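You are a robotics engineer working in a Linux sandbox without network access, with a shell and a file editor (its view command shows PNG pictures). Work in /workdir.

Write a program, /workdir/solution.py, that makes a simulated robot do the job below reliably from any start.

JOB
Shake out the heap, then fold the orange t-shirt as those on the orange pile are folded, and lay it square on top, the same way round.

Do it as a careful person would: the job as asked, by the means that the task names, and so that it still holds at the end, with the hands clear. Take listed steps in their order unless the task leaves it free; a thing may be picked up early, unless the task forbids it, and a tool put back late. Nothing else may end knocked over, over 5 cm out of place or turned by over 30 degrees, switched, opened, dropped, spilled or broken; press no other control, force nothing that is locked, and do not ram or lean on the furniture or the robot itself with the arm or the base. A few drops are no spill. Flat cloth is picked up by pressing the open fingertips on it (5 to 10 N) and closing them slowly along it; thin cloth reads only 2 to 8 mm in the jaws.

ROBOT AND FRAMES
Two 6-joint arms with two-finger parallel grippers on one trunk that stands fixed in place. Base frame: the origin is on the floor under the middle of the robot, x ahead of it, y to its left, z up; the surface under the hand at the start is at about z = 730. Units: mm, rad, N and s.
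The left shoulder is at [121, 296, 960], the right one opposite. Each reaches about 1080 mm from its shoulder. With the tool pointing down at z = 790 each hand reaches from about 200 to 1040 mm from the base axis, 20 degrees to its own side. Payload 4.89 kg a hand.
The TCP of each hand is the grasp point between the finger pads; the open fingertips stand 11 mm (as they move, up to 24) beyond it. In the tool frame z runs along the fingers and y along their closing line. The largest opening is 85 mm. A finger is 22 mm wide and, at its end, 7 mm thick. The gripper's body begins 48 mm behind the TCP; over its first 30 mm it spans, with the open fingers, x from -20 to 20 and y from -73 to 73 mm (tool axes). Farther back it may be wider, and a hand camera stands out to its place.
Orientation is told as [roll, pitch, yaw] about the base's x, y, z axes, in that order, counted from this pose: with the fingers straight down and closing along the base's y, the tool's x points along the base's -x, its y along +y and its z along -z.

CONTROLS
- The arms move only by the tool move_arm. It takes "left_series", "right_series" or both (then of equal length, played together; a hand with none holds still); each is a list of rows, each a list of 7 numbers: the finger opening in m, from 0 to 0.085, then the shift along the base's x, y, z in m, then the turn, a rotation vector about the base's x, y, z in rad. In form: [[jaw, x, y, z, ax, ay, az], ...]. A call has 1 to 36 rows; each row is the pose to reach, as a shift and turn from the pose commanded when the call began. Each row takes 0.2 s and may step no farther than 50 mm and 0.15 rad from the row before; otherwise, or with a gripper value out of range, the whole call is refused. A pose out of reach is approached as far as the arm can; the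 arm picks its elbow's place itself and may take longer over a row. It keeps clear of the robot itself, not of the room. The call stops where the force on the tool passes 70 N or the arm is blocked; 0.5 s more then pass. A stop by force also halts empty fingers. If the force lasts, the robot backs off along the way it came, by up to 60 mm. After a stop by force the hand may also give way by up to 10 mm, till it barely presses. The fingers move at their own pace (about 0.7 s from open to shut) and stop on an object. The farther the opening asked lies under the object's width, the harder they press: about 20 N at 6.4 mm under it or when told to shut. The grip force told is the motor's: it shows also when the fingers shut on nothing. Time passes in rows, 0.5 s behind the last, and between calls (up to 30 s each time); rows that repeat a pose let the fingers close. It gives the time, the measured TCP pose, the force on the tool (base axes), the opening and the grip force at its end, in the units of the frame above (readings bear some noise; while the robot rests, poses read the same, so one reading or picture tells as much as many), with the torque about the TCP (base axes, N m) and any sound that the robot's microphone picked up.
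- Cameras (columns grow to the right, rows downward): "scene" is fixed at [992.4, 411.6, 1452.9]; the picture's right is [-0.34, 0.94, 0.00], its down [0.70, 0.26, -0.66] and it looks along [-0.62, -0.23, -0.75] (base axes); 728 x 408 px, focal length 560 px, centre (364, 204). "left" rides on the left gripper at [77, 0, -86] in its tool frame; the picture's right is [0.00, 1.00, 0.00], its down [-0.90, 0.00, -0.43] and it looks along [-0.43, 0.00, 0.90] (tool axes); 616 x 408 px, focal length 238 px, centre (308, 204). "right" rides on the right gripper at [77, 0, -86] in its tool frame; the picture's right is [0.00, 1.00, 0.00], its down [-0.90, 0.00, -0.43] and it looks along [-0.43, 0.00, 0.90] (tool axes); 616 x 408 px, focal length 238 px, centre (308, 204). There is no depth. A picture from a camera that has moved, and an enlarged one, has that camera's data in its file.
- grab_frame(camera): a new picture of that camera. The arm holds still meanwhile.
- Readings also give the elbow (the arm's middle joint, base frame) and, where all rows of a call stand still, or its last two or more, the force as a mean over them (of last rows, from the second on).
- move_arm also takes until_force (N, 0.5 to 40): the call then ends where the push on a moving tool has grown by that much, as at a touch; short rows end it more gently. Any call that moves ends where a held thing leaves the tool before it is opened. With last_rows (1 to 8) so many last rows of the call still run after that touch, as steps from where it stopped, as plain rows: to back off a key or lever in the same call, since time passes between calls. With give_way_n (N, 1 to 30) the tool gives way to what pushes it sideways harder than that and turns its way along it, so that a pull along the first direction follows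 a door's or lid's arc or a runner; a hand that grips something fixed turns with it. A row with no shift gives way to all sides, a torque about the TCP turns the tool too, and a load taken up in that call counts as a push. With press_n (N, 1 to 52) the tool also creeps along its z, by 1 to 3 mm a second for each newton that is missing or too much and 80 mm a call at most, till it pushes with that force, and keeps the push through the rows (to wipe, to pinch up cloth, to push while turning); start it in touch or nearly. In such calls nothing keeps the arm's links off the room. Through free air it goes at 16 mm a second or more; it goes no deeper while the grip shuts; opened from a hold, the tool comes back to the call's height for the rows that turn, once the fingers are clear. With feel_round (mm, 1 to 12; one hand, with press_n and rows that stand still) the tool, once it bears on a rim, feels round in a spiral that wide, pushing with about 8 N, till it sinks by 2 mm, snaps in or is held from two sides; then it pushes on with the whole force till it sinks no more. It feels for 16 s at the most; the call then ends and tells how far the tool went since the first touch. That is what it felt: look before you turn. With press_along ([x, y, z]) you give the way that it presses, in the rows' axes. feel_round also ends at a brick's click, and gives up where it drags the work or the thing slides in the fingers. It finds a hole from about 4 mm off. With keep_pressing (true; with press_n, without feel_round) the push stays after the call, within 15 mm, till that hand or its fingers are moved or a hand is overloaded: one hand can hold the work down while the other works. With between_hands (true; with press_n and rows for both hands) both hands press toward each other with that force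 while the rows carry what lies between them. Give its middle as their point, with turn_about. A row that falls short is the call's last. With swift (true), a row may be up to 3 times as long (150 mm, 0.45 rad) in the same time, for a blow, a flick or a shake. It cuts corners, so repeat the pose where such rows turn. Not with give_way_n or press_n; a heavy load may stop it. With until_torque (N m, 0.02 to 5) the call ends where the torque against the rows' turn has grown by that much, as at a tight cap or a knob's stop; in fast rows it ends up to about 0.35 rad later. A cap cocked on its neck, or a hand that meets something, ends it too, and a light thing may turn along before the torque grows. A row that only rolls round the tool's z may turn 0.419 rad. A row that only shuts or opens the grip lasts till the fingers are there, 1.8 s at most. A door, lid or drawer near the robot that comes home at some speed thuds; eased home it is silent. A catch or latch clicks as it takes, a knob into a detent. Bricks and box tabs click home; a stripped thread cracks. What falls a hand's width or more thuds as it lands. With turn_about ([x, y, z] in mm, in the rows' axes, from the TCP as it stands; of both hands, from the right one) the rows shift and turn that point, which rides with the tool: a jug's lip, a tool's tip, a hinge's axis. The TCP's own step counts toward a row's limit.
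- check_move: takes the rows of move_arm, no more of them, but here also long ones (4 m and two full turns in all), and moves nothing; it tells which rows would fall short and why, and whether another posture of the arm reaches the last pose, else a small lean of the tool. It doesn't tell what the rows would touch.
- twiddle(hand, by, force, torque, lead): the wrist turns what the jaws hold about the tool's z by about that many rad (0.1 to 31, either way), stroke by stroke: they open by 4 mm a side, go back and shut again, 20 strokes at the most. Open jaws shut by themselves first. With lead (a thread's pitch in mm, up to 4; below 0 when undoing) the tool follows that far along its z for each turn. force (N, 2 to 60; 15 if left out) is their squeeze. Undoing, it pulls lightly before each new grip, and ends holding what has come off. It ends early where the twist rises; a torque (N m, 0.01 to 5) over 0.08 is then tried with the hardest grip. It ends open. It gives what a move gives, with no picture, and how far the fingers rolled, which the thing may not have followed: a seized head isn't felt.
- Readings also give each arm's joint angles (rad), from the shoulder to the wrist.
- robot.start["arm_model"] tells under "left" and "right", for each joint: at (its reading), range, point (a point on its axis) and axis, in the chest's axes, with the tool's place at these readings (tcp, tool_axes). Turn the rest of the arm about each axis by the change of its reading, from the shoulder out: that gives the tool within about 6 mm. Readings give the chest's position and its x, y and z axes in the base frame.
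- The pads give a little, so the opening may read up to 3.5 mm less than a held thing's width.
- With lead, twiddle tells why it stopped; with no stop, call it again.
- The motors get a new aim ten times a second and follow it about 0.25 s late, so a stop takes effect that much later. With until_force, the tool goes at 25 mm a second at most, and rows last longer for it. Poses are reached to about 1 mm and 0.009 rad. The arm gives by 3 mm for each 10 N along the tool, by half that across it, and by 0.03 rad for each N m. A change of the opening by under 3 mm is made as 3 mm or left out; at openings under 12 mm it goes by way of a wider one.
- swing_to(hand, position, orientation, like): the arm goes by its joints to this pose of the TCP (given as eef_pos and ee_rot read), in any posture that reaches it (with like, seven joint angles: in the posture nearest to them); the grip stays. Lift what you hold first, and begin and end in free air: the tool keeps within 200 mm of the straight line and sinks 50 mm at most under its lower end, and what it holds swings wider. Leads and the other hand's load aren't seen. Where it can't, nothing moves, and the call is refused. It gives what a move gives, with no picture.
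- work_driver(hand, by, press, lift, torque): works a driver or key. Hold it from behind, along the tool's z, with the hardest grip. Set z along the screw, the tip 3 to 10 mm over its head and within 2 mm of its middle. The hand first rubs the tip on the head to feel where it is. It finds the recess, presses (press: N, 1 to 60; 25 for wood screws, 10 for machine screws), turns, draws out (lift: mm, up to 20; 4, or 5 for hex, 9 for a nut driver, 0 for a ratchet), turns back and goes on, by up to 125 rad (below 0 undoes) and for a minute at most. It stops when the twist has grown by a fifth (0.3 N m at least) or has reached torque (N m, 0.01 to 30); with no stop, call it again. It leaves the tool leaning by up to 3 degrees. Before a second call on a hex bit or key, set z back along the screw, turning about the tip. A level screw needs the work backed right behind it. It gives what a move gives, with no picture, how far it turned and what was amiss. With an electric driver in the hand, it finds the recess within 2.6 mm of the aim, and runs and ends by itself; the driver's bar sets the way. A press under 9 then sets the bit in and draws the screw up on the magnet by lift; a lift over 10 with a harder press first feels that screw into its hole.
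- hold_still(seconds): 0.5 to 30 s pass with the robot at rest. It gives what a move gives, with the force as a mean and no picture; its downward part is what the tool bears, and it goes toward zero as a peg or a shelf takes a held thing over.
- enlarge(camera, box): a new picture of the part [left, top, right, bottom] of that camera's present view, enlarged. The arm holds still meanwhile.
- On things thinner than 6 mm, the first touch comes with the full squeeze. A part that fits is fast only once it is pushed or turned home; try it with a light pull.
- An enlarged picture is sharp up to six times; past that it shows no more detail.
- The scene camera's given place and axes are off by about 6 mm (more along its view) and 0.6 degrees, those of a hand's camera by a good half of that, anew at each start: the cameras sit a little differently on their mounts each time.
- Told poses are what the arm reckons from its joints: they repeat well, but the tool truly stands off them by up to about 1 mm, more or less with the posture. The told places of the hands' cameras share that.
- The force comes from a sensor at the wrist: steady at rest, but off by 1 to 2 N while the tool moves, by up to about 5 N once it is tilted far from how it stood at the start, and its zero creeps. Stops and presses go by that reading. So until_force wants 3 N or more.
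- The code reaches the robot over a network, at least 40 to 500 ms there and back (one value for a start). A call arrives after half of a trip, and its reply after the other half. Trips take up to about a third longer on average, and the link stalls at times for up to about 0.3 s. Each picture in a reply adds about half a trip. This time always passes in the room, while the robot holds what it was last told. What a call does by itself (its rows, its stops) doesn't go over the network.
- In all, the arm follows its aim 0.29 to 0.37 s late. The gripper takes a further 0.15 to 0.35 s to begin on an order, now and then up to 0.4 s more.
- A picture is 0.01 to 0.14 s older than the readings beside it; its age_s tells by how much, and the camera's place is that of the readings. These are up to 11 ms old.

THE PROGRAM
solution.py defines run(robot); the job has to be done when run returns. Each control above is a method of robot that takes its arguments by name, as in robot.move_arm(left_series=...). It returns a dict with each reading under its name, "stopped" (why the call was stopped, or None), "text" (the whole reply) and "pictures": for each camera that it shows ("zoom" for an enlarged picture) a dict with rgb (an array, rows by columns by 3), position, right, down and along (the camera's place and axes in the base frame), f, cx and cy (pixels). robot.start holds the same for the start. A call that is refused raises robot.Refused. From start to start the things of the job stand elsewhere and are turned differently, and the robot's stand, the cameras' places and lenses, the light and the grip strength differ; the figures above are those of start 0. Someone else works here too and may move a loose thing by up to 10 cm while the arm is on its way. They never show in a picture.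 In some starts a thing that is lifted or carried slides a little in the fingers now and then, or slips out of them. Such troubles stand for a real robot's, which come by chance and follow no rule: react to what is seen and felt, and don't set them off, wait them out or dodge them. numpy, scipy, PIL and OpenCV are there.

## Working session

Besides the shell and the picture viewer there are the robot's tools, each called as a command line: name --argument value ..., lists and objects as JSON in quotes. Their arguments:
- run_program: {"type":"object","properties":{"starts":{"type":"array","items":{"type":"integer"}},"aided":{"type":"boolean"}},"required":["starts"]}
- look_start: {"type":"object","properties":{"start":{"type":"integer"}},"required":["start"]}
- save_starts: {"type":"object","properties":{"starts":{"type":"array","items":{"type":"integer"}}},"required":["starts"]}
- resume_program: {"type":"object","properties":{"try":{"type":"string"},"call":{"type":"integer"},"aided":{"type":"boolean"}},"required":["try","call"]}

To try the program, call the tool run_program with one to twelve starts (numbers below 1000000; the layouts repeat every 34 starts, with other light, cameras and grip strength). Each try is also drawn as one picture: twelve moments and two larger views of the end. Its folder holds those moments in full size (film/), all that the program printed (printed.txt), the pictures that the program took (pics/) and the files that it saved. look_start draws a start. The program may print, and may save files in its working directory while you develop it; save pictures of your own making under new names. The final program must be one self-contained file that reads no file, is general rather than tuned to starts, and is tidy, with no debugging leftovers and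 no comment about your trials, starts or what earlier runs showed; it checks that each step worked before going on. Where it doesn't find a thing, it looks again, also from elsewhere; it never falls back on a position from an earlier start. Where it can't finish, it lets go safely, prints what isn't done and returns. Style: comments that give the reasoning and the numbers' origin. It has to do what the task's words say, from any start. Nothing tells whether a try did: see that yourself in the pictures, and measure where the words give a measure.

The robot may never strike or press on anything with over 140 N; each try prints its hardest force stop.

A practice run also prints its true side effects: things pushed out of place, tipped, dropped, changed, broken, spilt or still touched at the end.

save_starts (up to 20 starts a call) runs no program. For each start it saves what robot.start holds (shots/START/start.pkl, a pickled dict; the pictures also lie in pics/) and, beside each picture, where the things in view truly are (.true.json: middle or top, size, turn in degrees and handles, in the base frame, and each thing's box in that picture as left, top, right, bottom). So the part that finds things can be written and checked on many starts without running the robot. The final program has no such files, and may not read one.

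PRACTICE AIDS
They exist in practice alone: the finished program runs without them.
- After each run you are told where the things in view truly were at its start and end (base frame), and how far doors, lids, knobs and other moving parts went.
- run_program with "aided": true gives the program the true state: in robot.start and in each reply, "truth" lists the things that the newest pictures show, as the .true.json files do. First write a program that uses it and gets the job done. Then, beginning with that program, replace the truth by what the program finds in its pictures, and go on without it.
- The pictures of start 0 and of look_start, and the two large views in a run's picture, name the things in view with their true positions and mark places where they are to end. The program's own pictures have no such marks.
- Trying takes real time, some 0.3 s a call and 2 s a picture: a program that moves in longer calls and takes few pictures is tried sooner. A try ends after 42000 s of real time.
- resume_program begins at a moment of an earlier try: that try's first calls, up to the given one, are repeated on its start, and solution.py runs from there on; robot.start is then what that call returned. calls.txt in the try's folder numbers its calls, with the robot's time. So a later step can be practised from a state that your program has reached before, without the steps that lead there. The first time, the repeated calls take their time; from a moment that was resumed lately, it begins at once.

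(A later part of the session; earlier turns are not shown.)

View /workdir/view/m0.png

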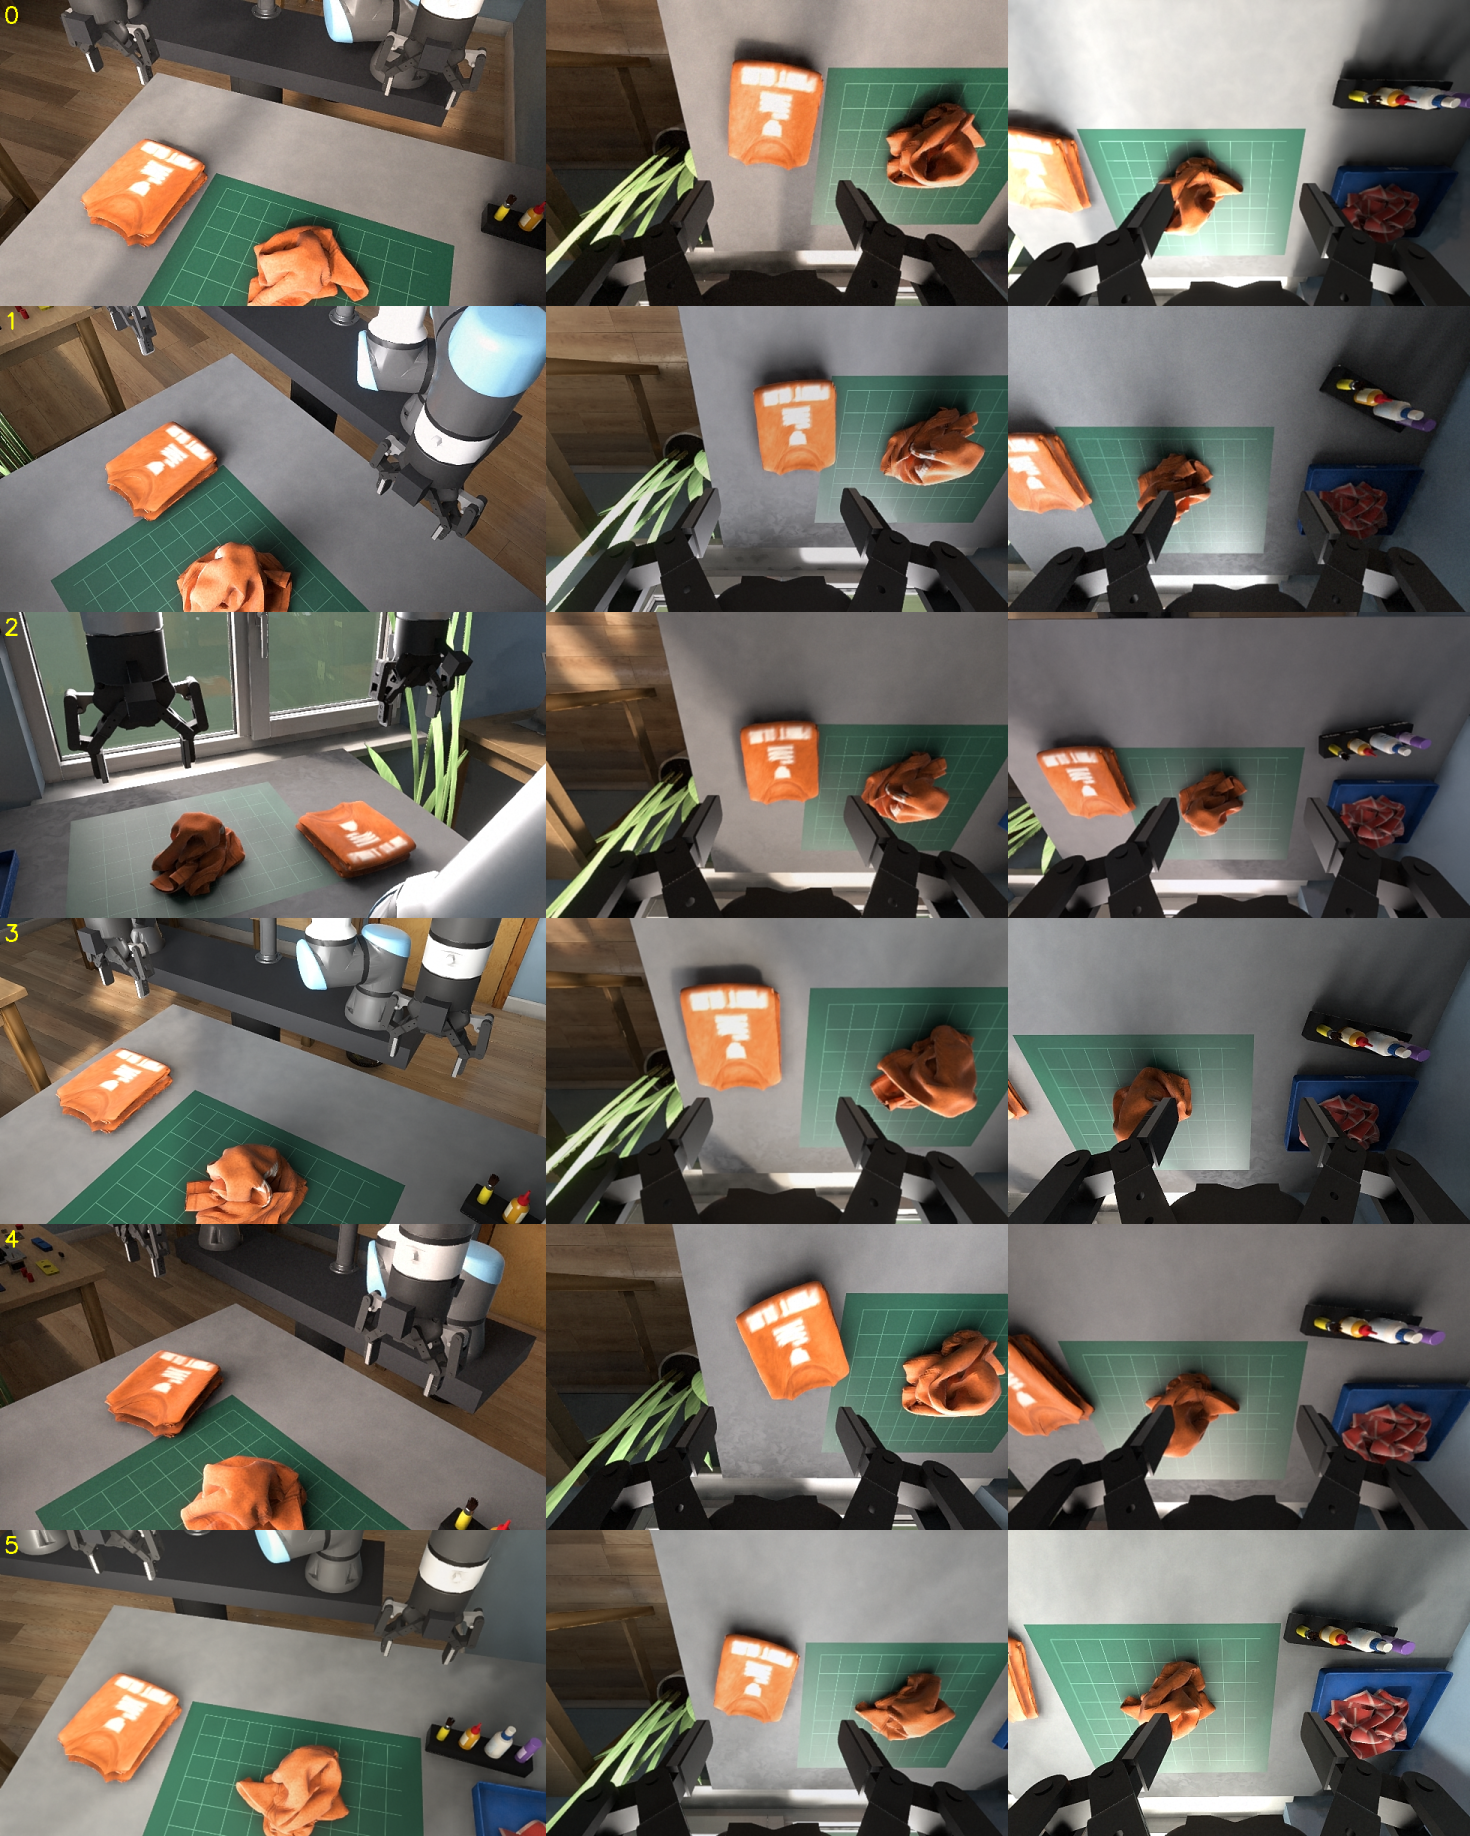

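View /workdir/view/m6.png

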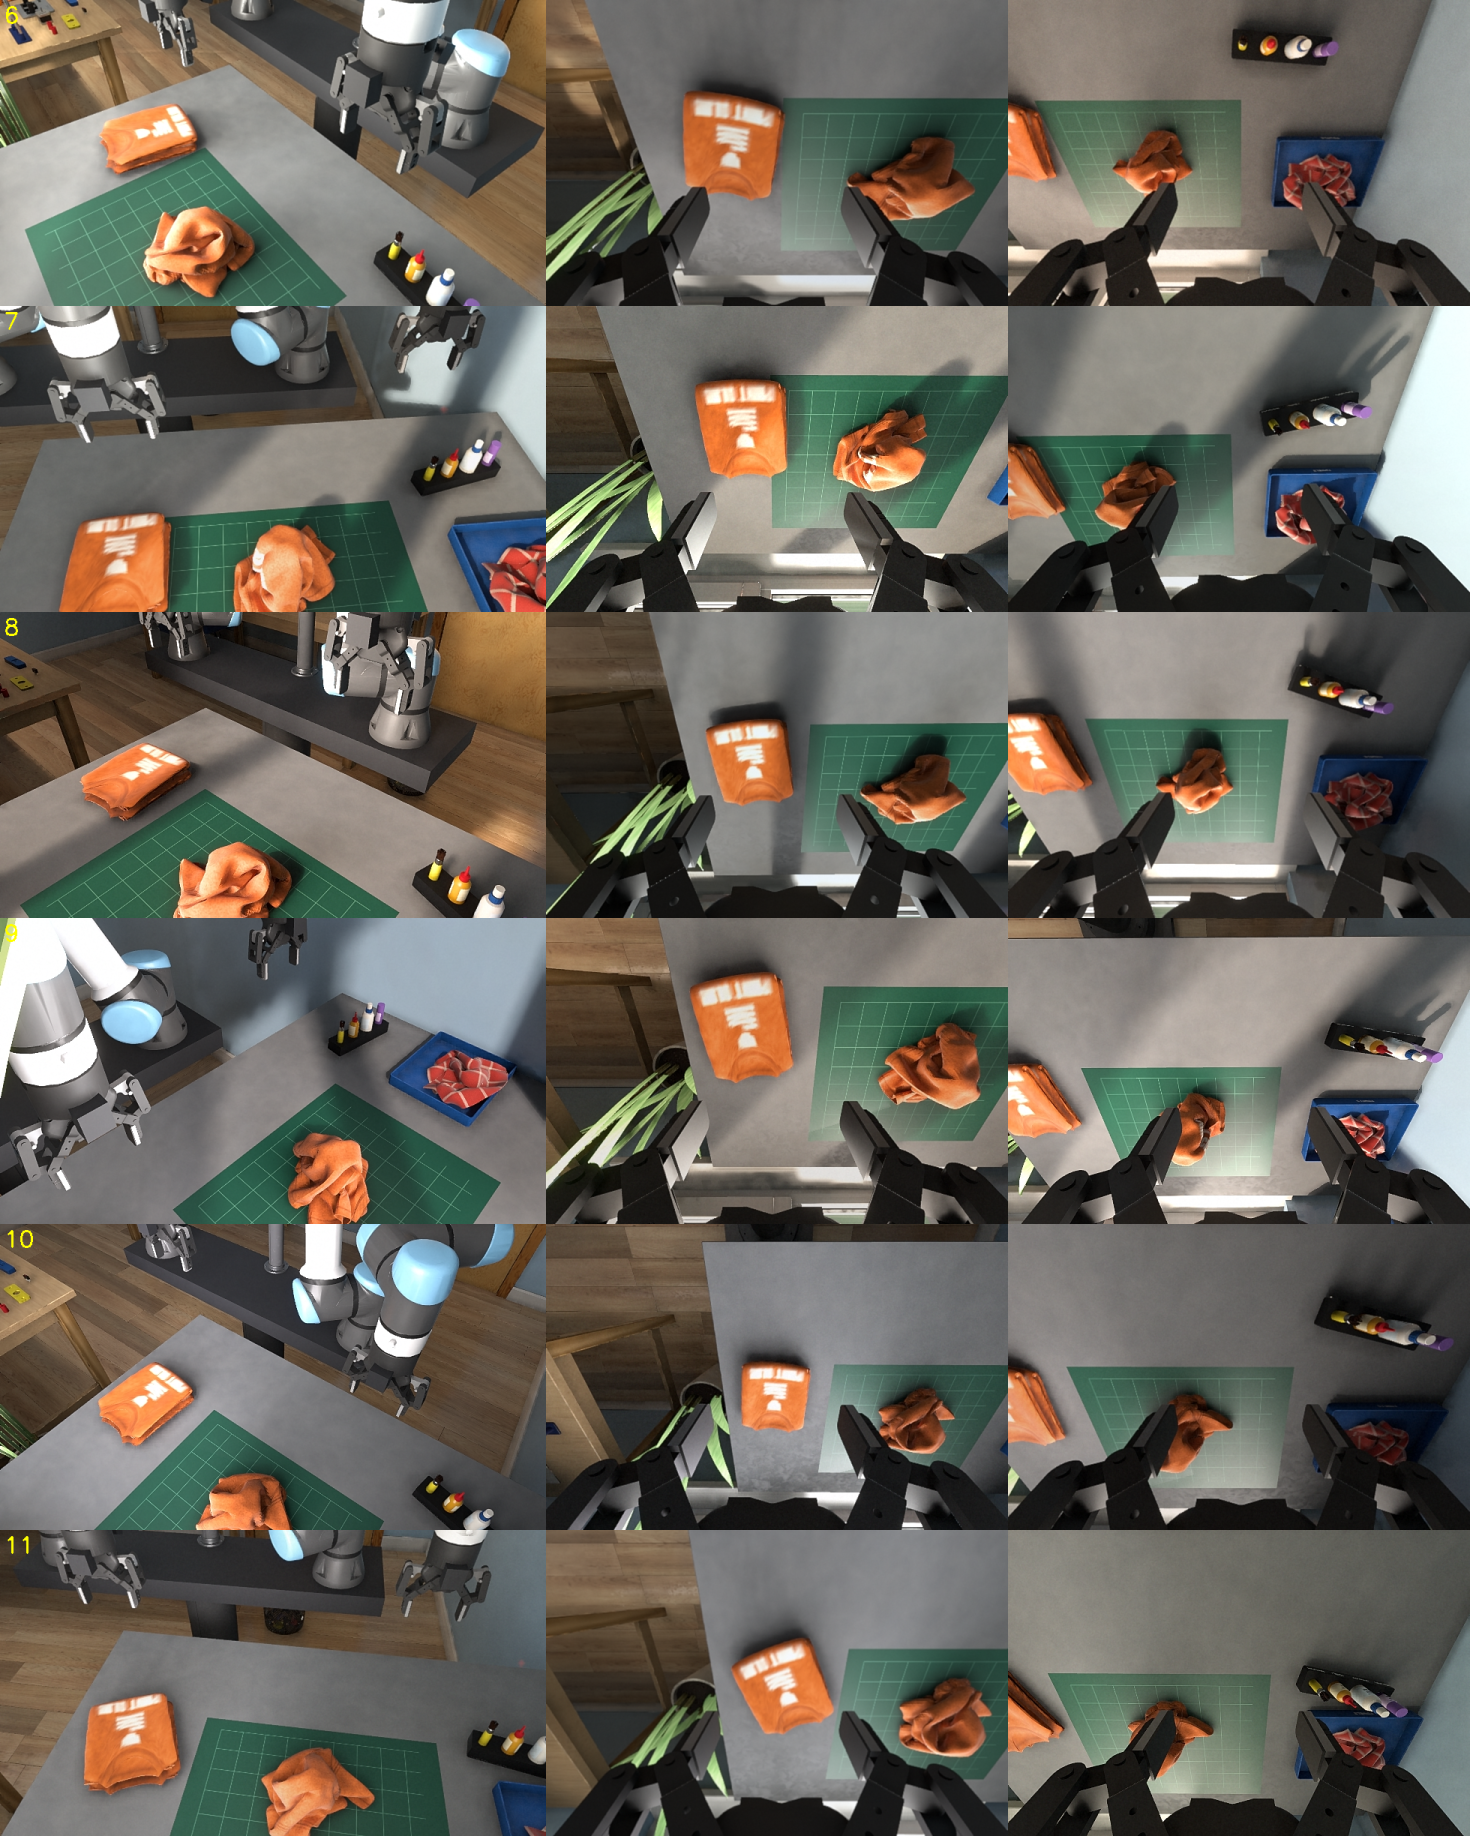

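```bash
cd /workdir; cat > dev/lib.py <<'E'
import math, pickle, time
import numpy as np
import cv2
from PIL import Image
from scipy.spatial.transform import Rotation as Rot

HANDS = ("left", "right")
TABLE_Z = 730.0


def rpy(r, p, y):
    return Rot.from_euler("xyz", [r, p, y])


class Bot:
    def __init__(self, robot):
        self.r = robot
        self.last = robot.start
        self.pos = {h: np.array(self.last[h + "_eef_pos"], float) for h in HANDS}
        self.rot = {h: rpy(*self.last[h + "_ee_rot"]) for h in HANDS}
        self.jaw = {h: 85.0 if self.last[h + "_opening"] > 80 else (0.0 if self.last[h + "_finger_force"] > 5 else self.last[h + "_opening"]) for h in HANDS}
        self.n = 0

    def sync(self, hands=HANDS):
        for h in hands:
            self.pos[h] = np.array(self.last[h + "_eef_pos"], float)
            self.rot[h] = rpy(*self.last[h + "_ee_rot"])

    def rows(self, paths, **kw):
        """paths: hand -> list of (pos, rot, jaw), absolute."""
        n = len(next(iter(paths.values())))
        for i in range(0, n, 36):
            args = {}
            for h, p in paths.items():
                args[h + "_series"] = [[float(j) / 1000] + [float(v) for v in (np.array(q) - self.pos[h]) / 1000] + [float(v) for v in (r * self.rot[h].inv()).as_rotvec()] for q, r, j in p[i:i + 36]]
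            t = time.time()
            self.last = self.r.move_arm(**args, **kw)
            self.n += 1
            for h, p in paths.items():
                q, r, j = p[i:i + 36][-1]
                self.pos[h], self.rot[h], self.jaw[h] = np.array(q, float), r, j
            if self.last["stopped"] or "press_n" in kw or "until_force" in kw:
                self.sync(paths)
            for h in paths:
                if np.linalg.norm(self.pos[h] - self.last[h + "_eef_pos"]) > 6:
                    print("   short", h, self.pos[h], self.last[h + "_eef_pos"])
                    self.sync([h])
            print("call", self.n, "t=%.1f" % self.last["clock"], "real %.1f" % (time.time() - t), self.last["stopped"], *["%s %s o=%.1f F=%s" % (h[0], self.last[h + "_eef_pos"], self.last[h + "_opening"], self.last[h + "_contact_force"]) for h in paths], list(self.last.get("pictures", {})))
            if self.last["stopped"]:
                break
        return self.last

    def plan(self, ways, step=45.0, turn=0.14):
        """ways: list of dict hand -> (pos, rot or None, jaw or None) [, 'step', 'n']"""
        hands = [h for h in HANDS if any(h in w for w in ways)]
        cur = {h: (self.pos[h], self.rot[h], self.jaw[h]) for h in hands}
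        paths = {h: [] for h in hands}
        for w in ways:
            tgt = {}
            n = w.get("n", 1)
            for h in hands:
                g = tuple(w.get(h, ())) + (None, None, None)
                tgt[h] = (cur[h][0] if g[0] is None else np.array(g[0], float), cur[h][1] if g[1] is None else g[1], cur[h][2] if g[2] is None else g[2])
                n = max(n, math.ceil(np.linalg.norm(tgt[h][0] - cur[h][0]) / w.get("step", step) - 1e-9), math.ceil((tgt[h][1] * cur[h][1].inv()).magnitude() / w.get("turn", turn) - 1e-9))
            for h in hands:
                rv = (tgt[h][1] * cur[h][1].inv()).as_rotvec()
                for k in range(1, n + 1):
                    f = k / n
                    paths[h].append((cur[h][0] + f * (tgt[h][0] - cur[h][0]), Rot.from_rotvec(rv * f) * cur[h][1], cur[h][2] + f * (tgt[h][2] - cur[h][2])))
            cur = tgt
        return paths

    def go(self, *ways, step=45.0, turn=0.14, **kw):
        return self.rows(self.plan(ways, step, turn), **kw)

    def snap(self, cam, name=None):
        t = time.time()
        r = self.r.grab_frame(camera=cam)
        self.n += 1
        p = r["pictures"][cam]
        p["truth"] = r.get("truth")
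        if name:
            pickle.dump(p, open(name + ".pkl", "wb"))
        tr = [x for x in (r.get("truth") or []) if x["name"] == "orange t-shirt"]
        print("snap", self.n, cam, name, "real %.1f" % (time.time() - t), tr[:1])
        return p
E
cat > dev/mk.sh <<'E'
#!/bin/bash
cat /workdir/dev/lib.py "$@" > /workdir/solution.py
E
chmod +x dev/mk.sh
cat > dev/e1.py <<'E'

def run(robot):
    b = Bot(robot)
    print(robot.start.get("truth"))
    D = rpy(0,0,0)
    # pile from straight above and from the sides
    b.go({"right": ([590,-10,900], rpy(0,0.44,0)), "left": ([520,400,1200], rpy(0,0.44,0))})
    print(b.last["text"])
    b.snap("right","pile_top"); b.snap("left","over")
    b.go({"right": ([440,-10,800], rpy(0,-0.4,0))})
    b.snap("right","pile_near")
    b.go({"right": ([440,-10,900], None)}, {"right": ([590,-170,900], rpy(0,-0.4,1.57))}, {"right": ([590,-170,800], None)})
    b.snap("right","pile_side")
    b.go({"right": ([590,-170,1000], None)}, {"right": ([500,-100,1000], D)})
    b.go({"left": ([652,344,900], D)}, {"left": ([652,344,790], D)})
    b.go({"left": (None, None, 0), "n": 6})
    b.go({"left": ([500,344,1400], D)})
    print(b.last["text"])
    b.snap("scene","hang"); b.snap("left","hang_l")
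    b.go({"right": ([500,-50,1150], rpy(0,-1.1,1.57))})
    b.snap("right","hang_r")
E
dev/mk.sh dev/e1.py
```

```text
(no output)
```

run_program --starts '[0]' --aided true

```text
start 0: the program ran to its end; ended at 33 s after 15 calls; force stops 0; side effects: club tee is still touched; picture: runs/003_start0/film.png
truly, at the start (base frame, mm): orange t-shirt middle [652.0, 344.0, 763.0], its own corners (two of the hem, then the upper outer ends) [[647.0, 300.0, 731.0], [641.0, 355.0, 732.0], [646.0, 460.0, 731.0], [715.0, 317.0, 733.0]], the middle of its top edge [649.0, 377.0, 782.0], 18% lying open; folded orange t-shirt middle [588.0, -11.0, 761.0], turned -98.0 degrees; folded orange t-shirt middle [598.0, -15.0, 740.0], turned -100.0 degrees; round brush middle [409.0, 679.0, 781.0], turned -91.0 degrees; rod oil bottle middle [409.0, 729.0, 786.0], turned -91.0 degrees; sheet cleaner bottle middle [410.0, 783.0, 789.0], turned -91.0 degrees; caddy middle [410.0, 757.0, 746.0], turned -91.0 degrees
truly, at the end (base frame, mm): orange t-shirt middle [501.0, 342.0, 1315.0], its own corners (two of the hem, then the upper outer ends) [[460.0, 337.0, 1165.0], [494.0, 341.0, 1213.0], [496.0, 403.0, 1253.0], [580.0, 369.0, 1210.0]], the middle of its top edge [500.0, 349.0, 1371.0], 15% lying open; folded orange t-shirt middle [588.0, -11.0, 761.0], turned -98.0 degrees; folded orange t-shirt middle [598.0, -15.0, 740.0], turned -100.0 degrees
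.0, 'own_corners': [[647.0, 300.0, 731.0], [641.0, 355.0, 732.0], [646.0, 460.0, 731.0], [715.0, 317.0, 733.0]], 'lies_open': 0.18, 'neck': [649.0, 377.0, 782.0]}]
call 8 t=13.4 real 12.9 None r [500.3, -100.2, 999.9] o=85.3 F=[-0.1, 0.0, 0.2] []
call 9 t=16.4 real 21.9 None l [652.5, 344.0, 790.6] o=85.3 F=[0.2, -0.6, 0.7] []
call 10 t=25.1 real 149.5 None l [651.6, 343.8, 789.9] o=10.5 F=[0.1, 0.1, 0.5] []
call 11 t=28.7 real 75.0 None l [499.3, 343.6, 1399.3] o=10.5 F=[0.5, -0.3, -0.7] []
clock: 28.7
left_eef_pos: [499.3, 343.6, 1399.3]
left_ee_rot: [-0.002, 0.003, -0.004]
left_contact_force: [0.5, -0.3, -0.7]
left_ft_torque: [0.03, 0.05, -0.04]
left_opening: 10.5
left_finger_force: 20.0
left_joint angles: [-0.133, 0.073, 0.0, 0.78, 0.848, 1.571, -0.136]
left_elbow: [91.9, 416.9, 1384.1]
right_eef_pos: [500.4, -100.2, 999.9]
right_ee_rot: [-0.003, -0.002, 0.0]
right_contact_force: [-0.1, 0.1, 0.2]
right_ft_torque: [-0.01, -0.02, 0.0]
right_opening: 85.3
right_finger_force: 0.1
right_joint angles: [0.38, 0.143, 0.0, 1.789, 1.934, 1.574, 0.38]
right_elbow: [114.0, -390.9, 1381.0]
left joints allow a turn about the tool's z of: [2.793, -3.142]
chest position: [0.1, -0.1, 960.0]
chest axes: [[1.0, 0.0, -0.0001], [0.0, 1.0, 0.0], [0.0001, 0.0, 1.0]]
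snap 12 scene hang real 4.2 [{'name': 'orange t-shirt', 'centre': [501.0, 342.0, 1315.0], 'corners': [[389.0, 341.0, 1241.0], [512.0, 268.0, 1261.0], [609.0, 338.0, 1219.0], [426.0, 403.0, 1247.0]], 'top_z': 1427.0, 'own_corners': [[461.0, 337.0, 1165.0], [494.0, 342.0, 1213.0], [495.0, 403.0, 1253.0], [580.0, 369.0, 1209.0]], 'lies_open': 0.15, 'neck': [499.0, 349.0, 1370.0]}]
snap 13 left hang_l real 7.7 [{'name': 'orange t-shirt', 'centre': [501.0, 342.0, 1315.0], 'corners': [[384.0, 346.0, 1243.0], [502.0, 265.0, 1256.0], [610.0, 330.0, 1219.0], [416.0, 402.0, 1250.0]], 'top_z': 1427.0, 'own_corners': [[460.0, 336.0, 1165.0], [493.0, 339.0, 1212.0], [496.0, 403.0, 1253.0], [580.0, 369.0, 1209.0]], 'lies_open': 0.15, 'neck': [500.0, 349.0, 1370.0]}]
call 14 t=32.8 real 103.6 None r [500.0, -49.9, 1150.6] o=85.3 F=[-0.3, -1.8, 0.2] []
snap 15 right hang_r real 4.3 [{'name': 'orange t-shirt', 'centre': [501.0, 342.0, 1315.0], 'corners': [[386.0, 344.0, 1243.0], [502.0, 266.0, 1257.0], [611.0, 330.0, 1220.0], [416.0, 401.0, 1250.0]], 'top_z': 1428.0, 'own_corners': [[461.0, 336.0, 1165.0], [494.0, 341.0, 1213.0], [496.0, 402.0, 1253.0], [580.0, 369.0, 1210.0]], 'lies_open': 0.15, 'neck': [500.0, 349.0, 1371.0]}]
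```

```bash
cd /workdir; ls -R runs/003_start0; cat runs/003_start0/calls.txt; cut -c1-200 runs/003_start0/printed.txt | grep -E "^(call|snap)"; which gcc g++ cc clang rustc go tcc as ld node java; pip list 2>/dev/null; lscpu | head -20
```

```text
runs/003_start0:
calls.txt
film
film.png
hang.pkl
hang_l.pkl
hang_r.pkl
over.pkl
pics
pile_near.pkl
pile_side.pkl
pile_top.pkl
printed.txt
solution.py

runs/003_start0/film:
00_0s.png
01_0s.png
02_9s.png
03_9s.png
04_16s.png
05_16s.png
06_25s.png
07_25s.png
08_29s.png
09_29s.png
10_33s.png
11_33s.png

runs/003_start0/pics:
000_left.json
000_left.png
000_right.json
000_right.png
000_scene.json
000_scene.png
002_right.json
002_right.png
003_left.json
003_left.png
005_right.json
005_right.png
008_right.json
008_right.png
015_scene.json
015_scene.png
016_left.json
016_left.png
018_right.json
018_right.png
1 1.8 s move_arm
2 1.9 s grab_frame
3 2.2 s grab_frame
4 4.3 s move_arm
5 4.4 s grab_frame
6 8.9 s move_arm
7 9.1 s grab_frame
8 13.4 s move_arm
9 16.4 s move_arm
10 25.1 s move_arm
11 28.7 s move_arm
12 28.8 s grab_frame
13 29.1 s grab_frame
14 32.8 s move_arm
15 32.9 s grab_frame
call 1 t=1.8 real 6.1 None l [520.0, 399.5, 1199.6] o=85.3 F=[0.2, -0.7, -1.0] r [589.8, -10.1, 899.8] o=85.3 F=[-0.3, 1.4, -1.7] []
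snap 2 right pile_top real 1.5 [{'name': 'orange t-shirt', 'centre': [652.0, 344.0, 763.0], 'corners': [[556.0, 382.0, 732.0], [631.0, 250.0, 739.0], [750.0, 308.0, 747.0], [643.0, 471.0, 747.0]], 'to
snap 3 left over real 1.6 [{'name': 'orange t-shirt', 'centre': [652.0, 344.0, 763.0], 'corners': [[556.0, 382.0, 732.0], [631.0, 250.0, 739.0], [750.0, 308.0, 747.0], [643.0, 471.0, 747.0]], 'top_z':
call 4 t=4.3 real 7.7 None r [440.2, -9.5, 800.3] o=85.3 F=[-0.4, -0.8, 0.8] []
snap 5 right pile_near real 1.4 [{'name': 'orange t-shirt', 'centre': [652.0, 344.0, 763.0], 'corners': [[556.0, 382.0, 732.0], [631.0, 250.0, 739.0], [750.0, 308.0, 747.0], [643.0, 471.0, 747.0]], 't
call 6 t=8.9 real 12.9 None r [590.3, -170.0, 800.2] o=85.3 F=[0.3, -1.3, 0.9] []
snap 7 right pile_side real 2.0 [{'name': 'orange t-shirt', 'centre': [652.0, 344.0, 763.0], 'corners': [[556.0, 382.0, 732.0], [631.0, 250.0, 739.0], [750.0, 308.0, 747.0], [643.0, 471.0, 747.0]], 't
call 8 t=13.4 real 12.9 None r [500.3, -100.2, 999.9] o=85.3 F=[-0.1, 0.0, 0.2] []
call 9 t=16.4 real 21.9 None l [652.5, 344.0, 790.6] o=85.3 F=[0.2, -0.6, 0.7] []
call 10 t=25.1 real 149.5 None l [651.6, 343.8, 789.9] o=10.5 F=[0.1, 0.1, 0.5] []
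call 11 t=28.7 real 75.0 None l [499.3, 343.6, 1399.3] o=10.5 F=[0.5, -0.3, -0.7] []
snap 12 scene hang real 4.2 [{'name': 'orange t-shirt', 'centre': [501.0, 342.0, 1315.0], 'corners': [[389.0, 341.0, 1241.0], [512.0, 268.0, 1261.0], [609.0, 338.0, 1219.0], [426.0, 403.0, 1247.0]], '
snap 13 left hang_l real 7.7 [{'name': 'orange t-shirt', 'centre': [501.0, 342.0, 1315.0], 'corners': [[384.0, 346.0, 1243.0], [502.0, 265.0, 1256.0], [610.0, 330.0, 1219.0], [416.0, 402.0, 1250.0]], 
call 14 t=32.8 real 103.6 None r [500.0, -49.9, 1150.6] o=85.3 F=[-0.3, -1.8, 0.2] []
snap 15 right hang_r real 4.3 [{'name': 'orange t-shirt', 'centre': [501.0, 342.0, 1315.0], 'corners': [[386.0, 344.0, 1243.0], [502.0, 266.0, 1257.0], [611.0, 330.0, 1220.0], [416.0, 401.0, 1250.0]],which: no gcc in (/usr/local/sbin:/usr/local/bin:/usr/sbin:/usr/bin:/sbin:/bin)
which: no g++ in (/usr/local/sbin:/usr/local/bin:/usr/sbin:/usr/bin:/sbin:/bin)
which: no cc in (/usr/local/sbin:/usr/local/bin:/usr/sbin:/usr/bin:/sbin:/bin)
which: no clang in (/usr/local/sbin:/usr/local/bin:/usr/sbin:/usr/bin:/sbin:/bin)
which: no rustc in (/usr/local/sbin:/usr/local/bin:/usr/sbin:/usr/bin:/sbin:/bin)
which: no go in (/usr/local/sbin:/usr/local/bin:/usr/sbin:/usr/bin:/sbin:/bin)
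which: no tcc in (/usr/local/sbin:/usr/local/bin:/usr/sbin:/usr/bin:/sbin:/bin)
which: no as in (/usr/local/sbin:/usr/local/bin:/usr/sbin:/usr/bin:/sbin:/bin)
which: no ld in (/usr/local/sbin:/usr/local/bin:/usr/sbin:/usr/bin:/sbin:/bin)
which: no node in (/usr/local/sbin:/usr/local/bin:/usr/sbin:/usr/bin:/sbin:/bin)
which: no java in (/usr/local/sbin:/usr/local/bin:/usr/sbin:/usr/bin:/sbin:/bin)
bash: lscpu: command not found
```

View /workdir/runs/003_start0/film.png

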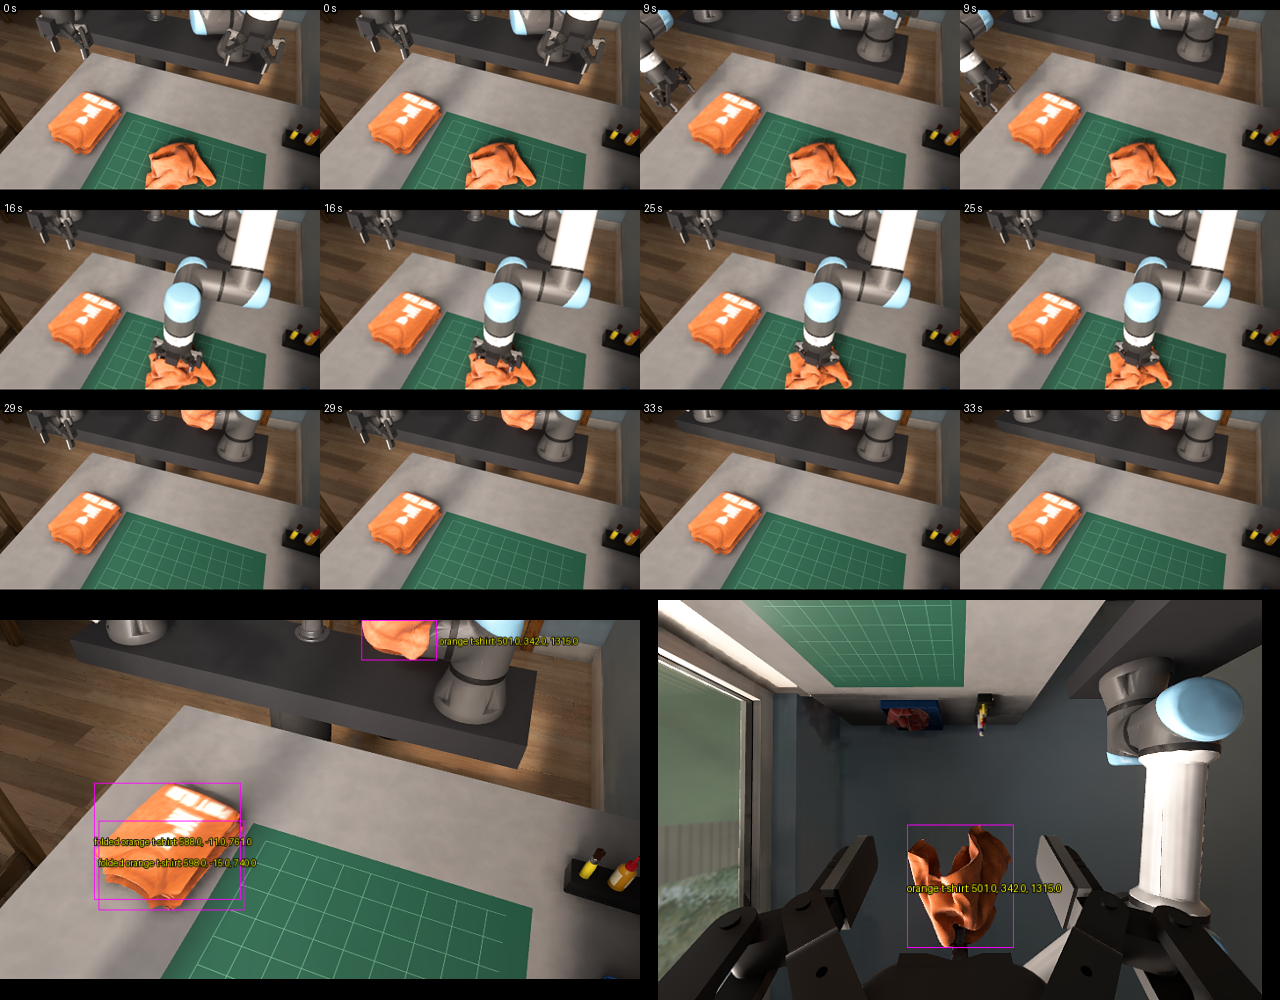

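View /workdir/view/a.png

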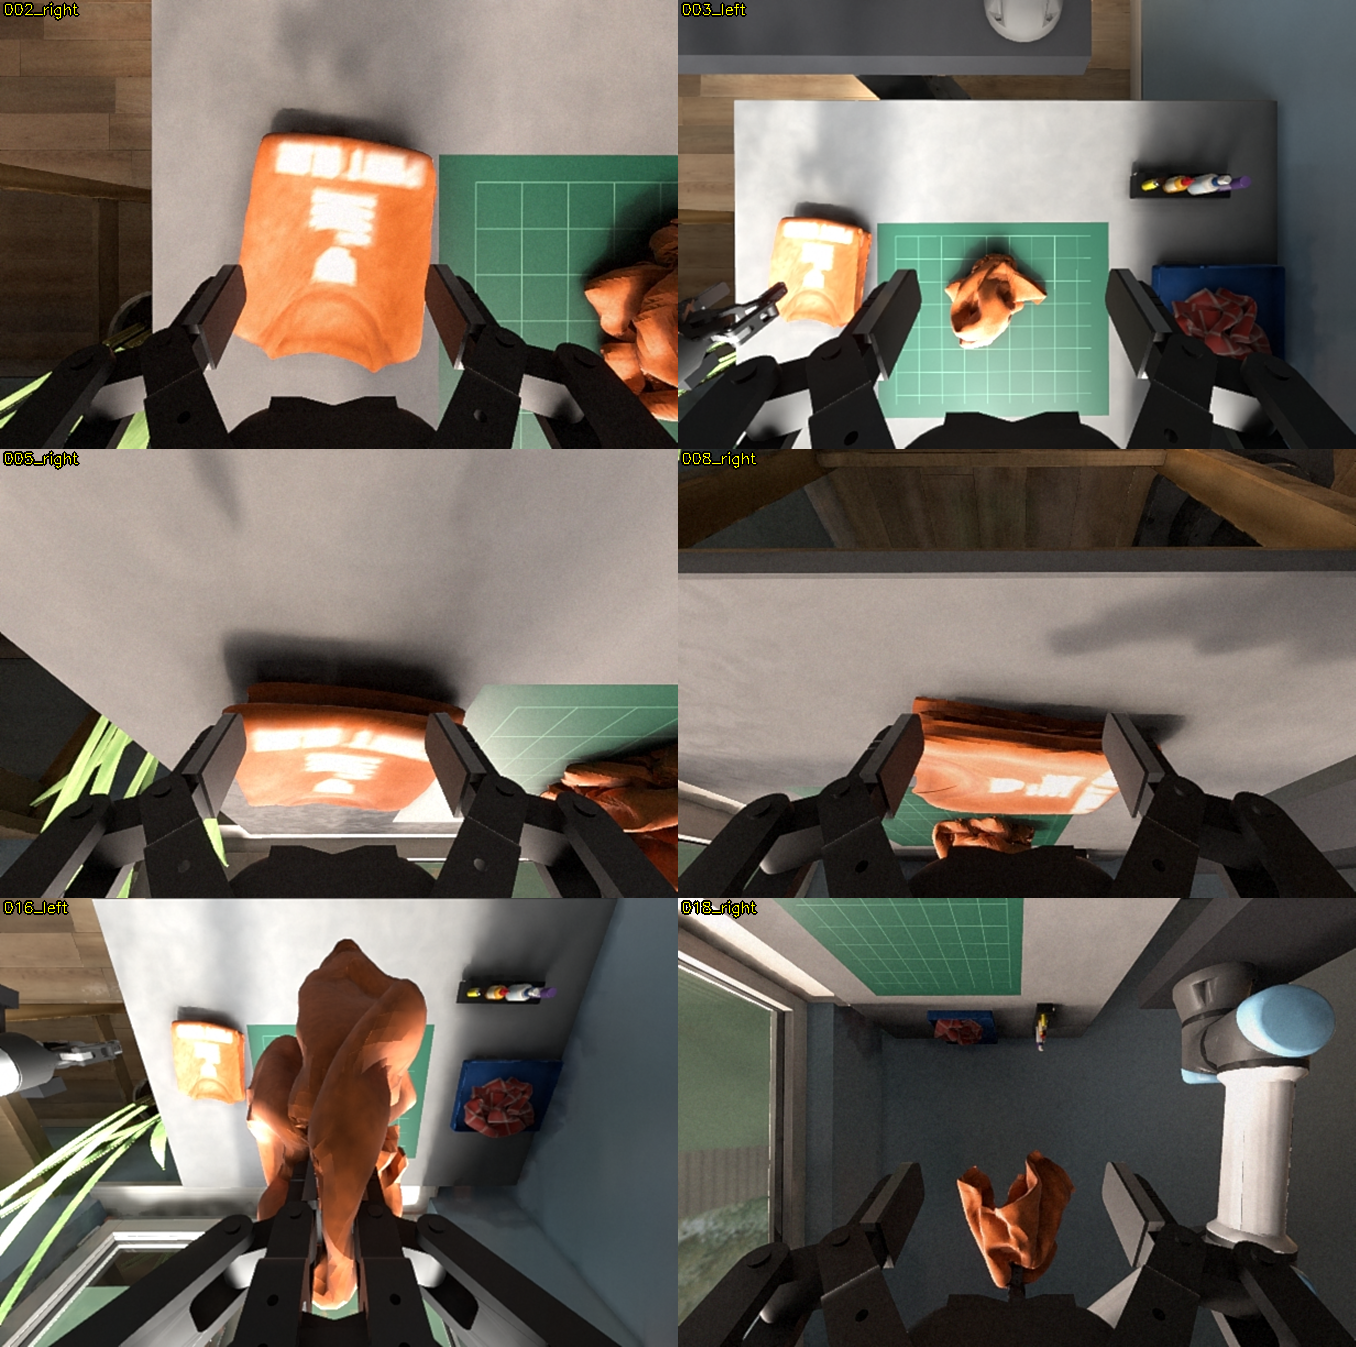

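```bash
cd /workdir; cat > dev/e2.py <<'E'

def run(robot):
    print("wall", time.time())
    b = Bot(robot)
    b.go({"right": ([560,0,1050], rpy(0,0.2,0), 0), "left": ([480,400,1250], rpy(0,0.1,0), 0)})
    b.snap("right","pile"); b.snap("left","over")
    r = robot.enlarge(camera="left", box=[108,20,508,290])
    print({k:(v.shape if k=='rgb' else v) for k,v in r["pictures"]["zoom"].items()})
    pickle.dump(r["pictures"]["zoom"], open("zoom.pkl","wb"))
    print("wall", time.time())
E
dev/mk.sh dev/e2.py
```

```text
(no output)
```

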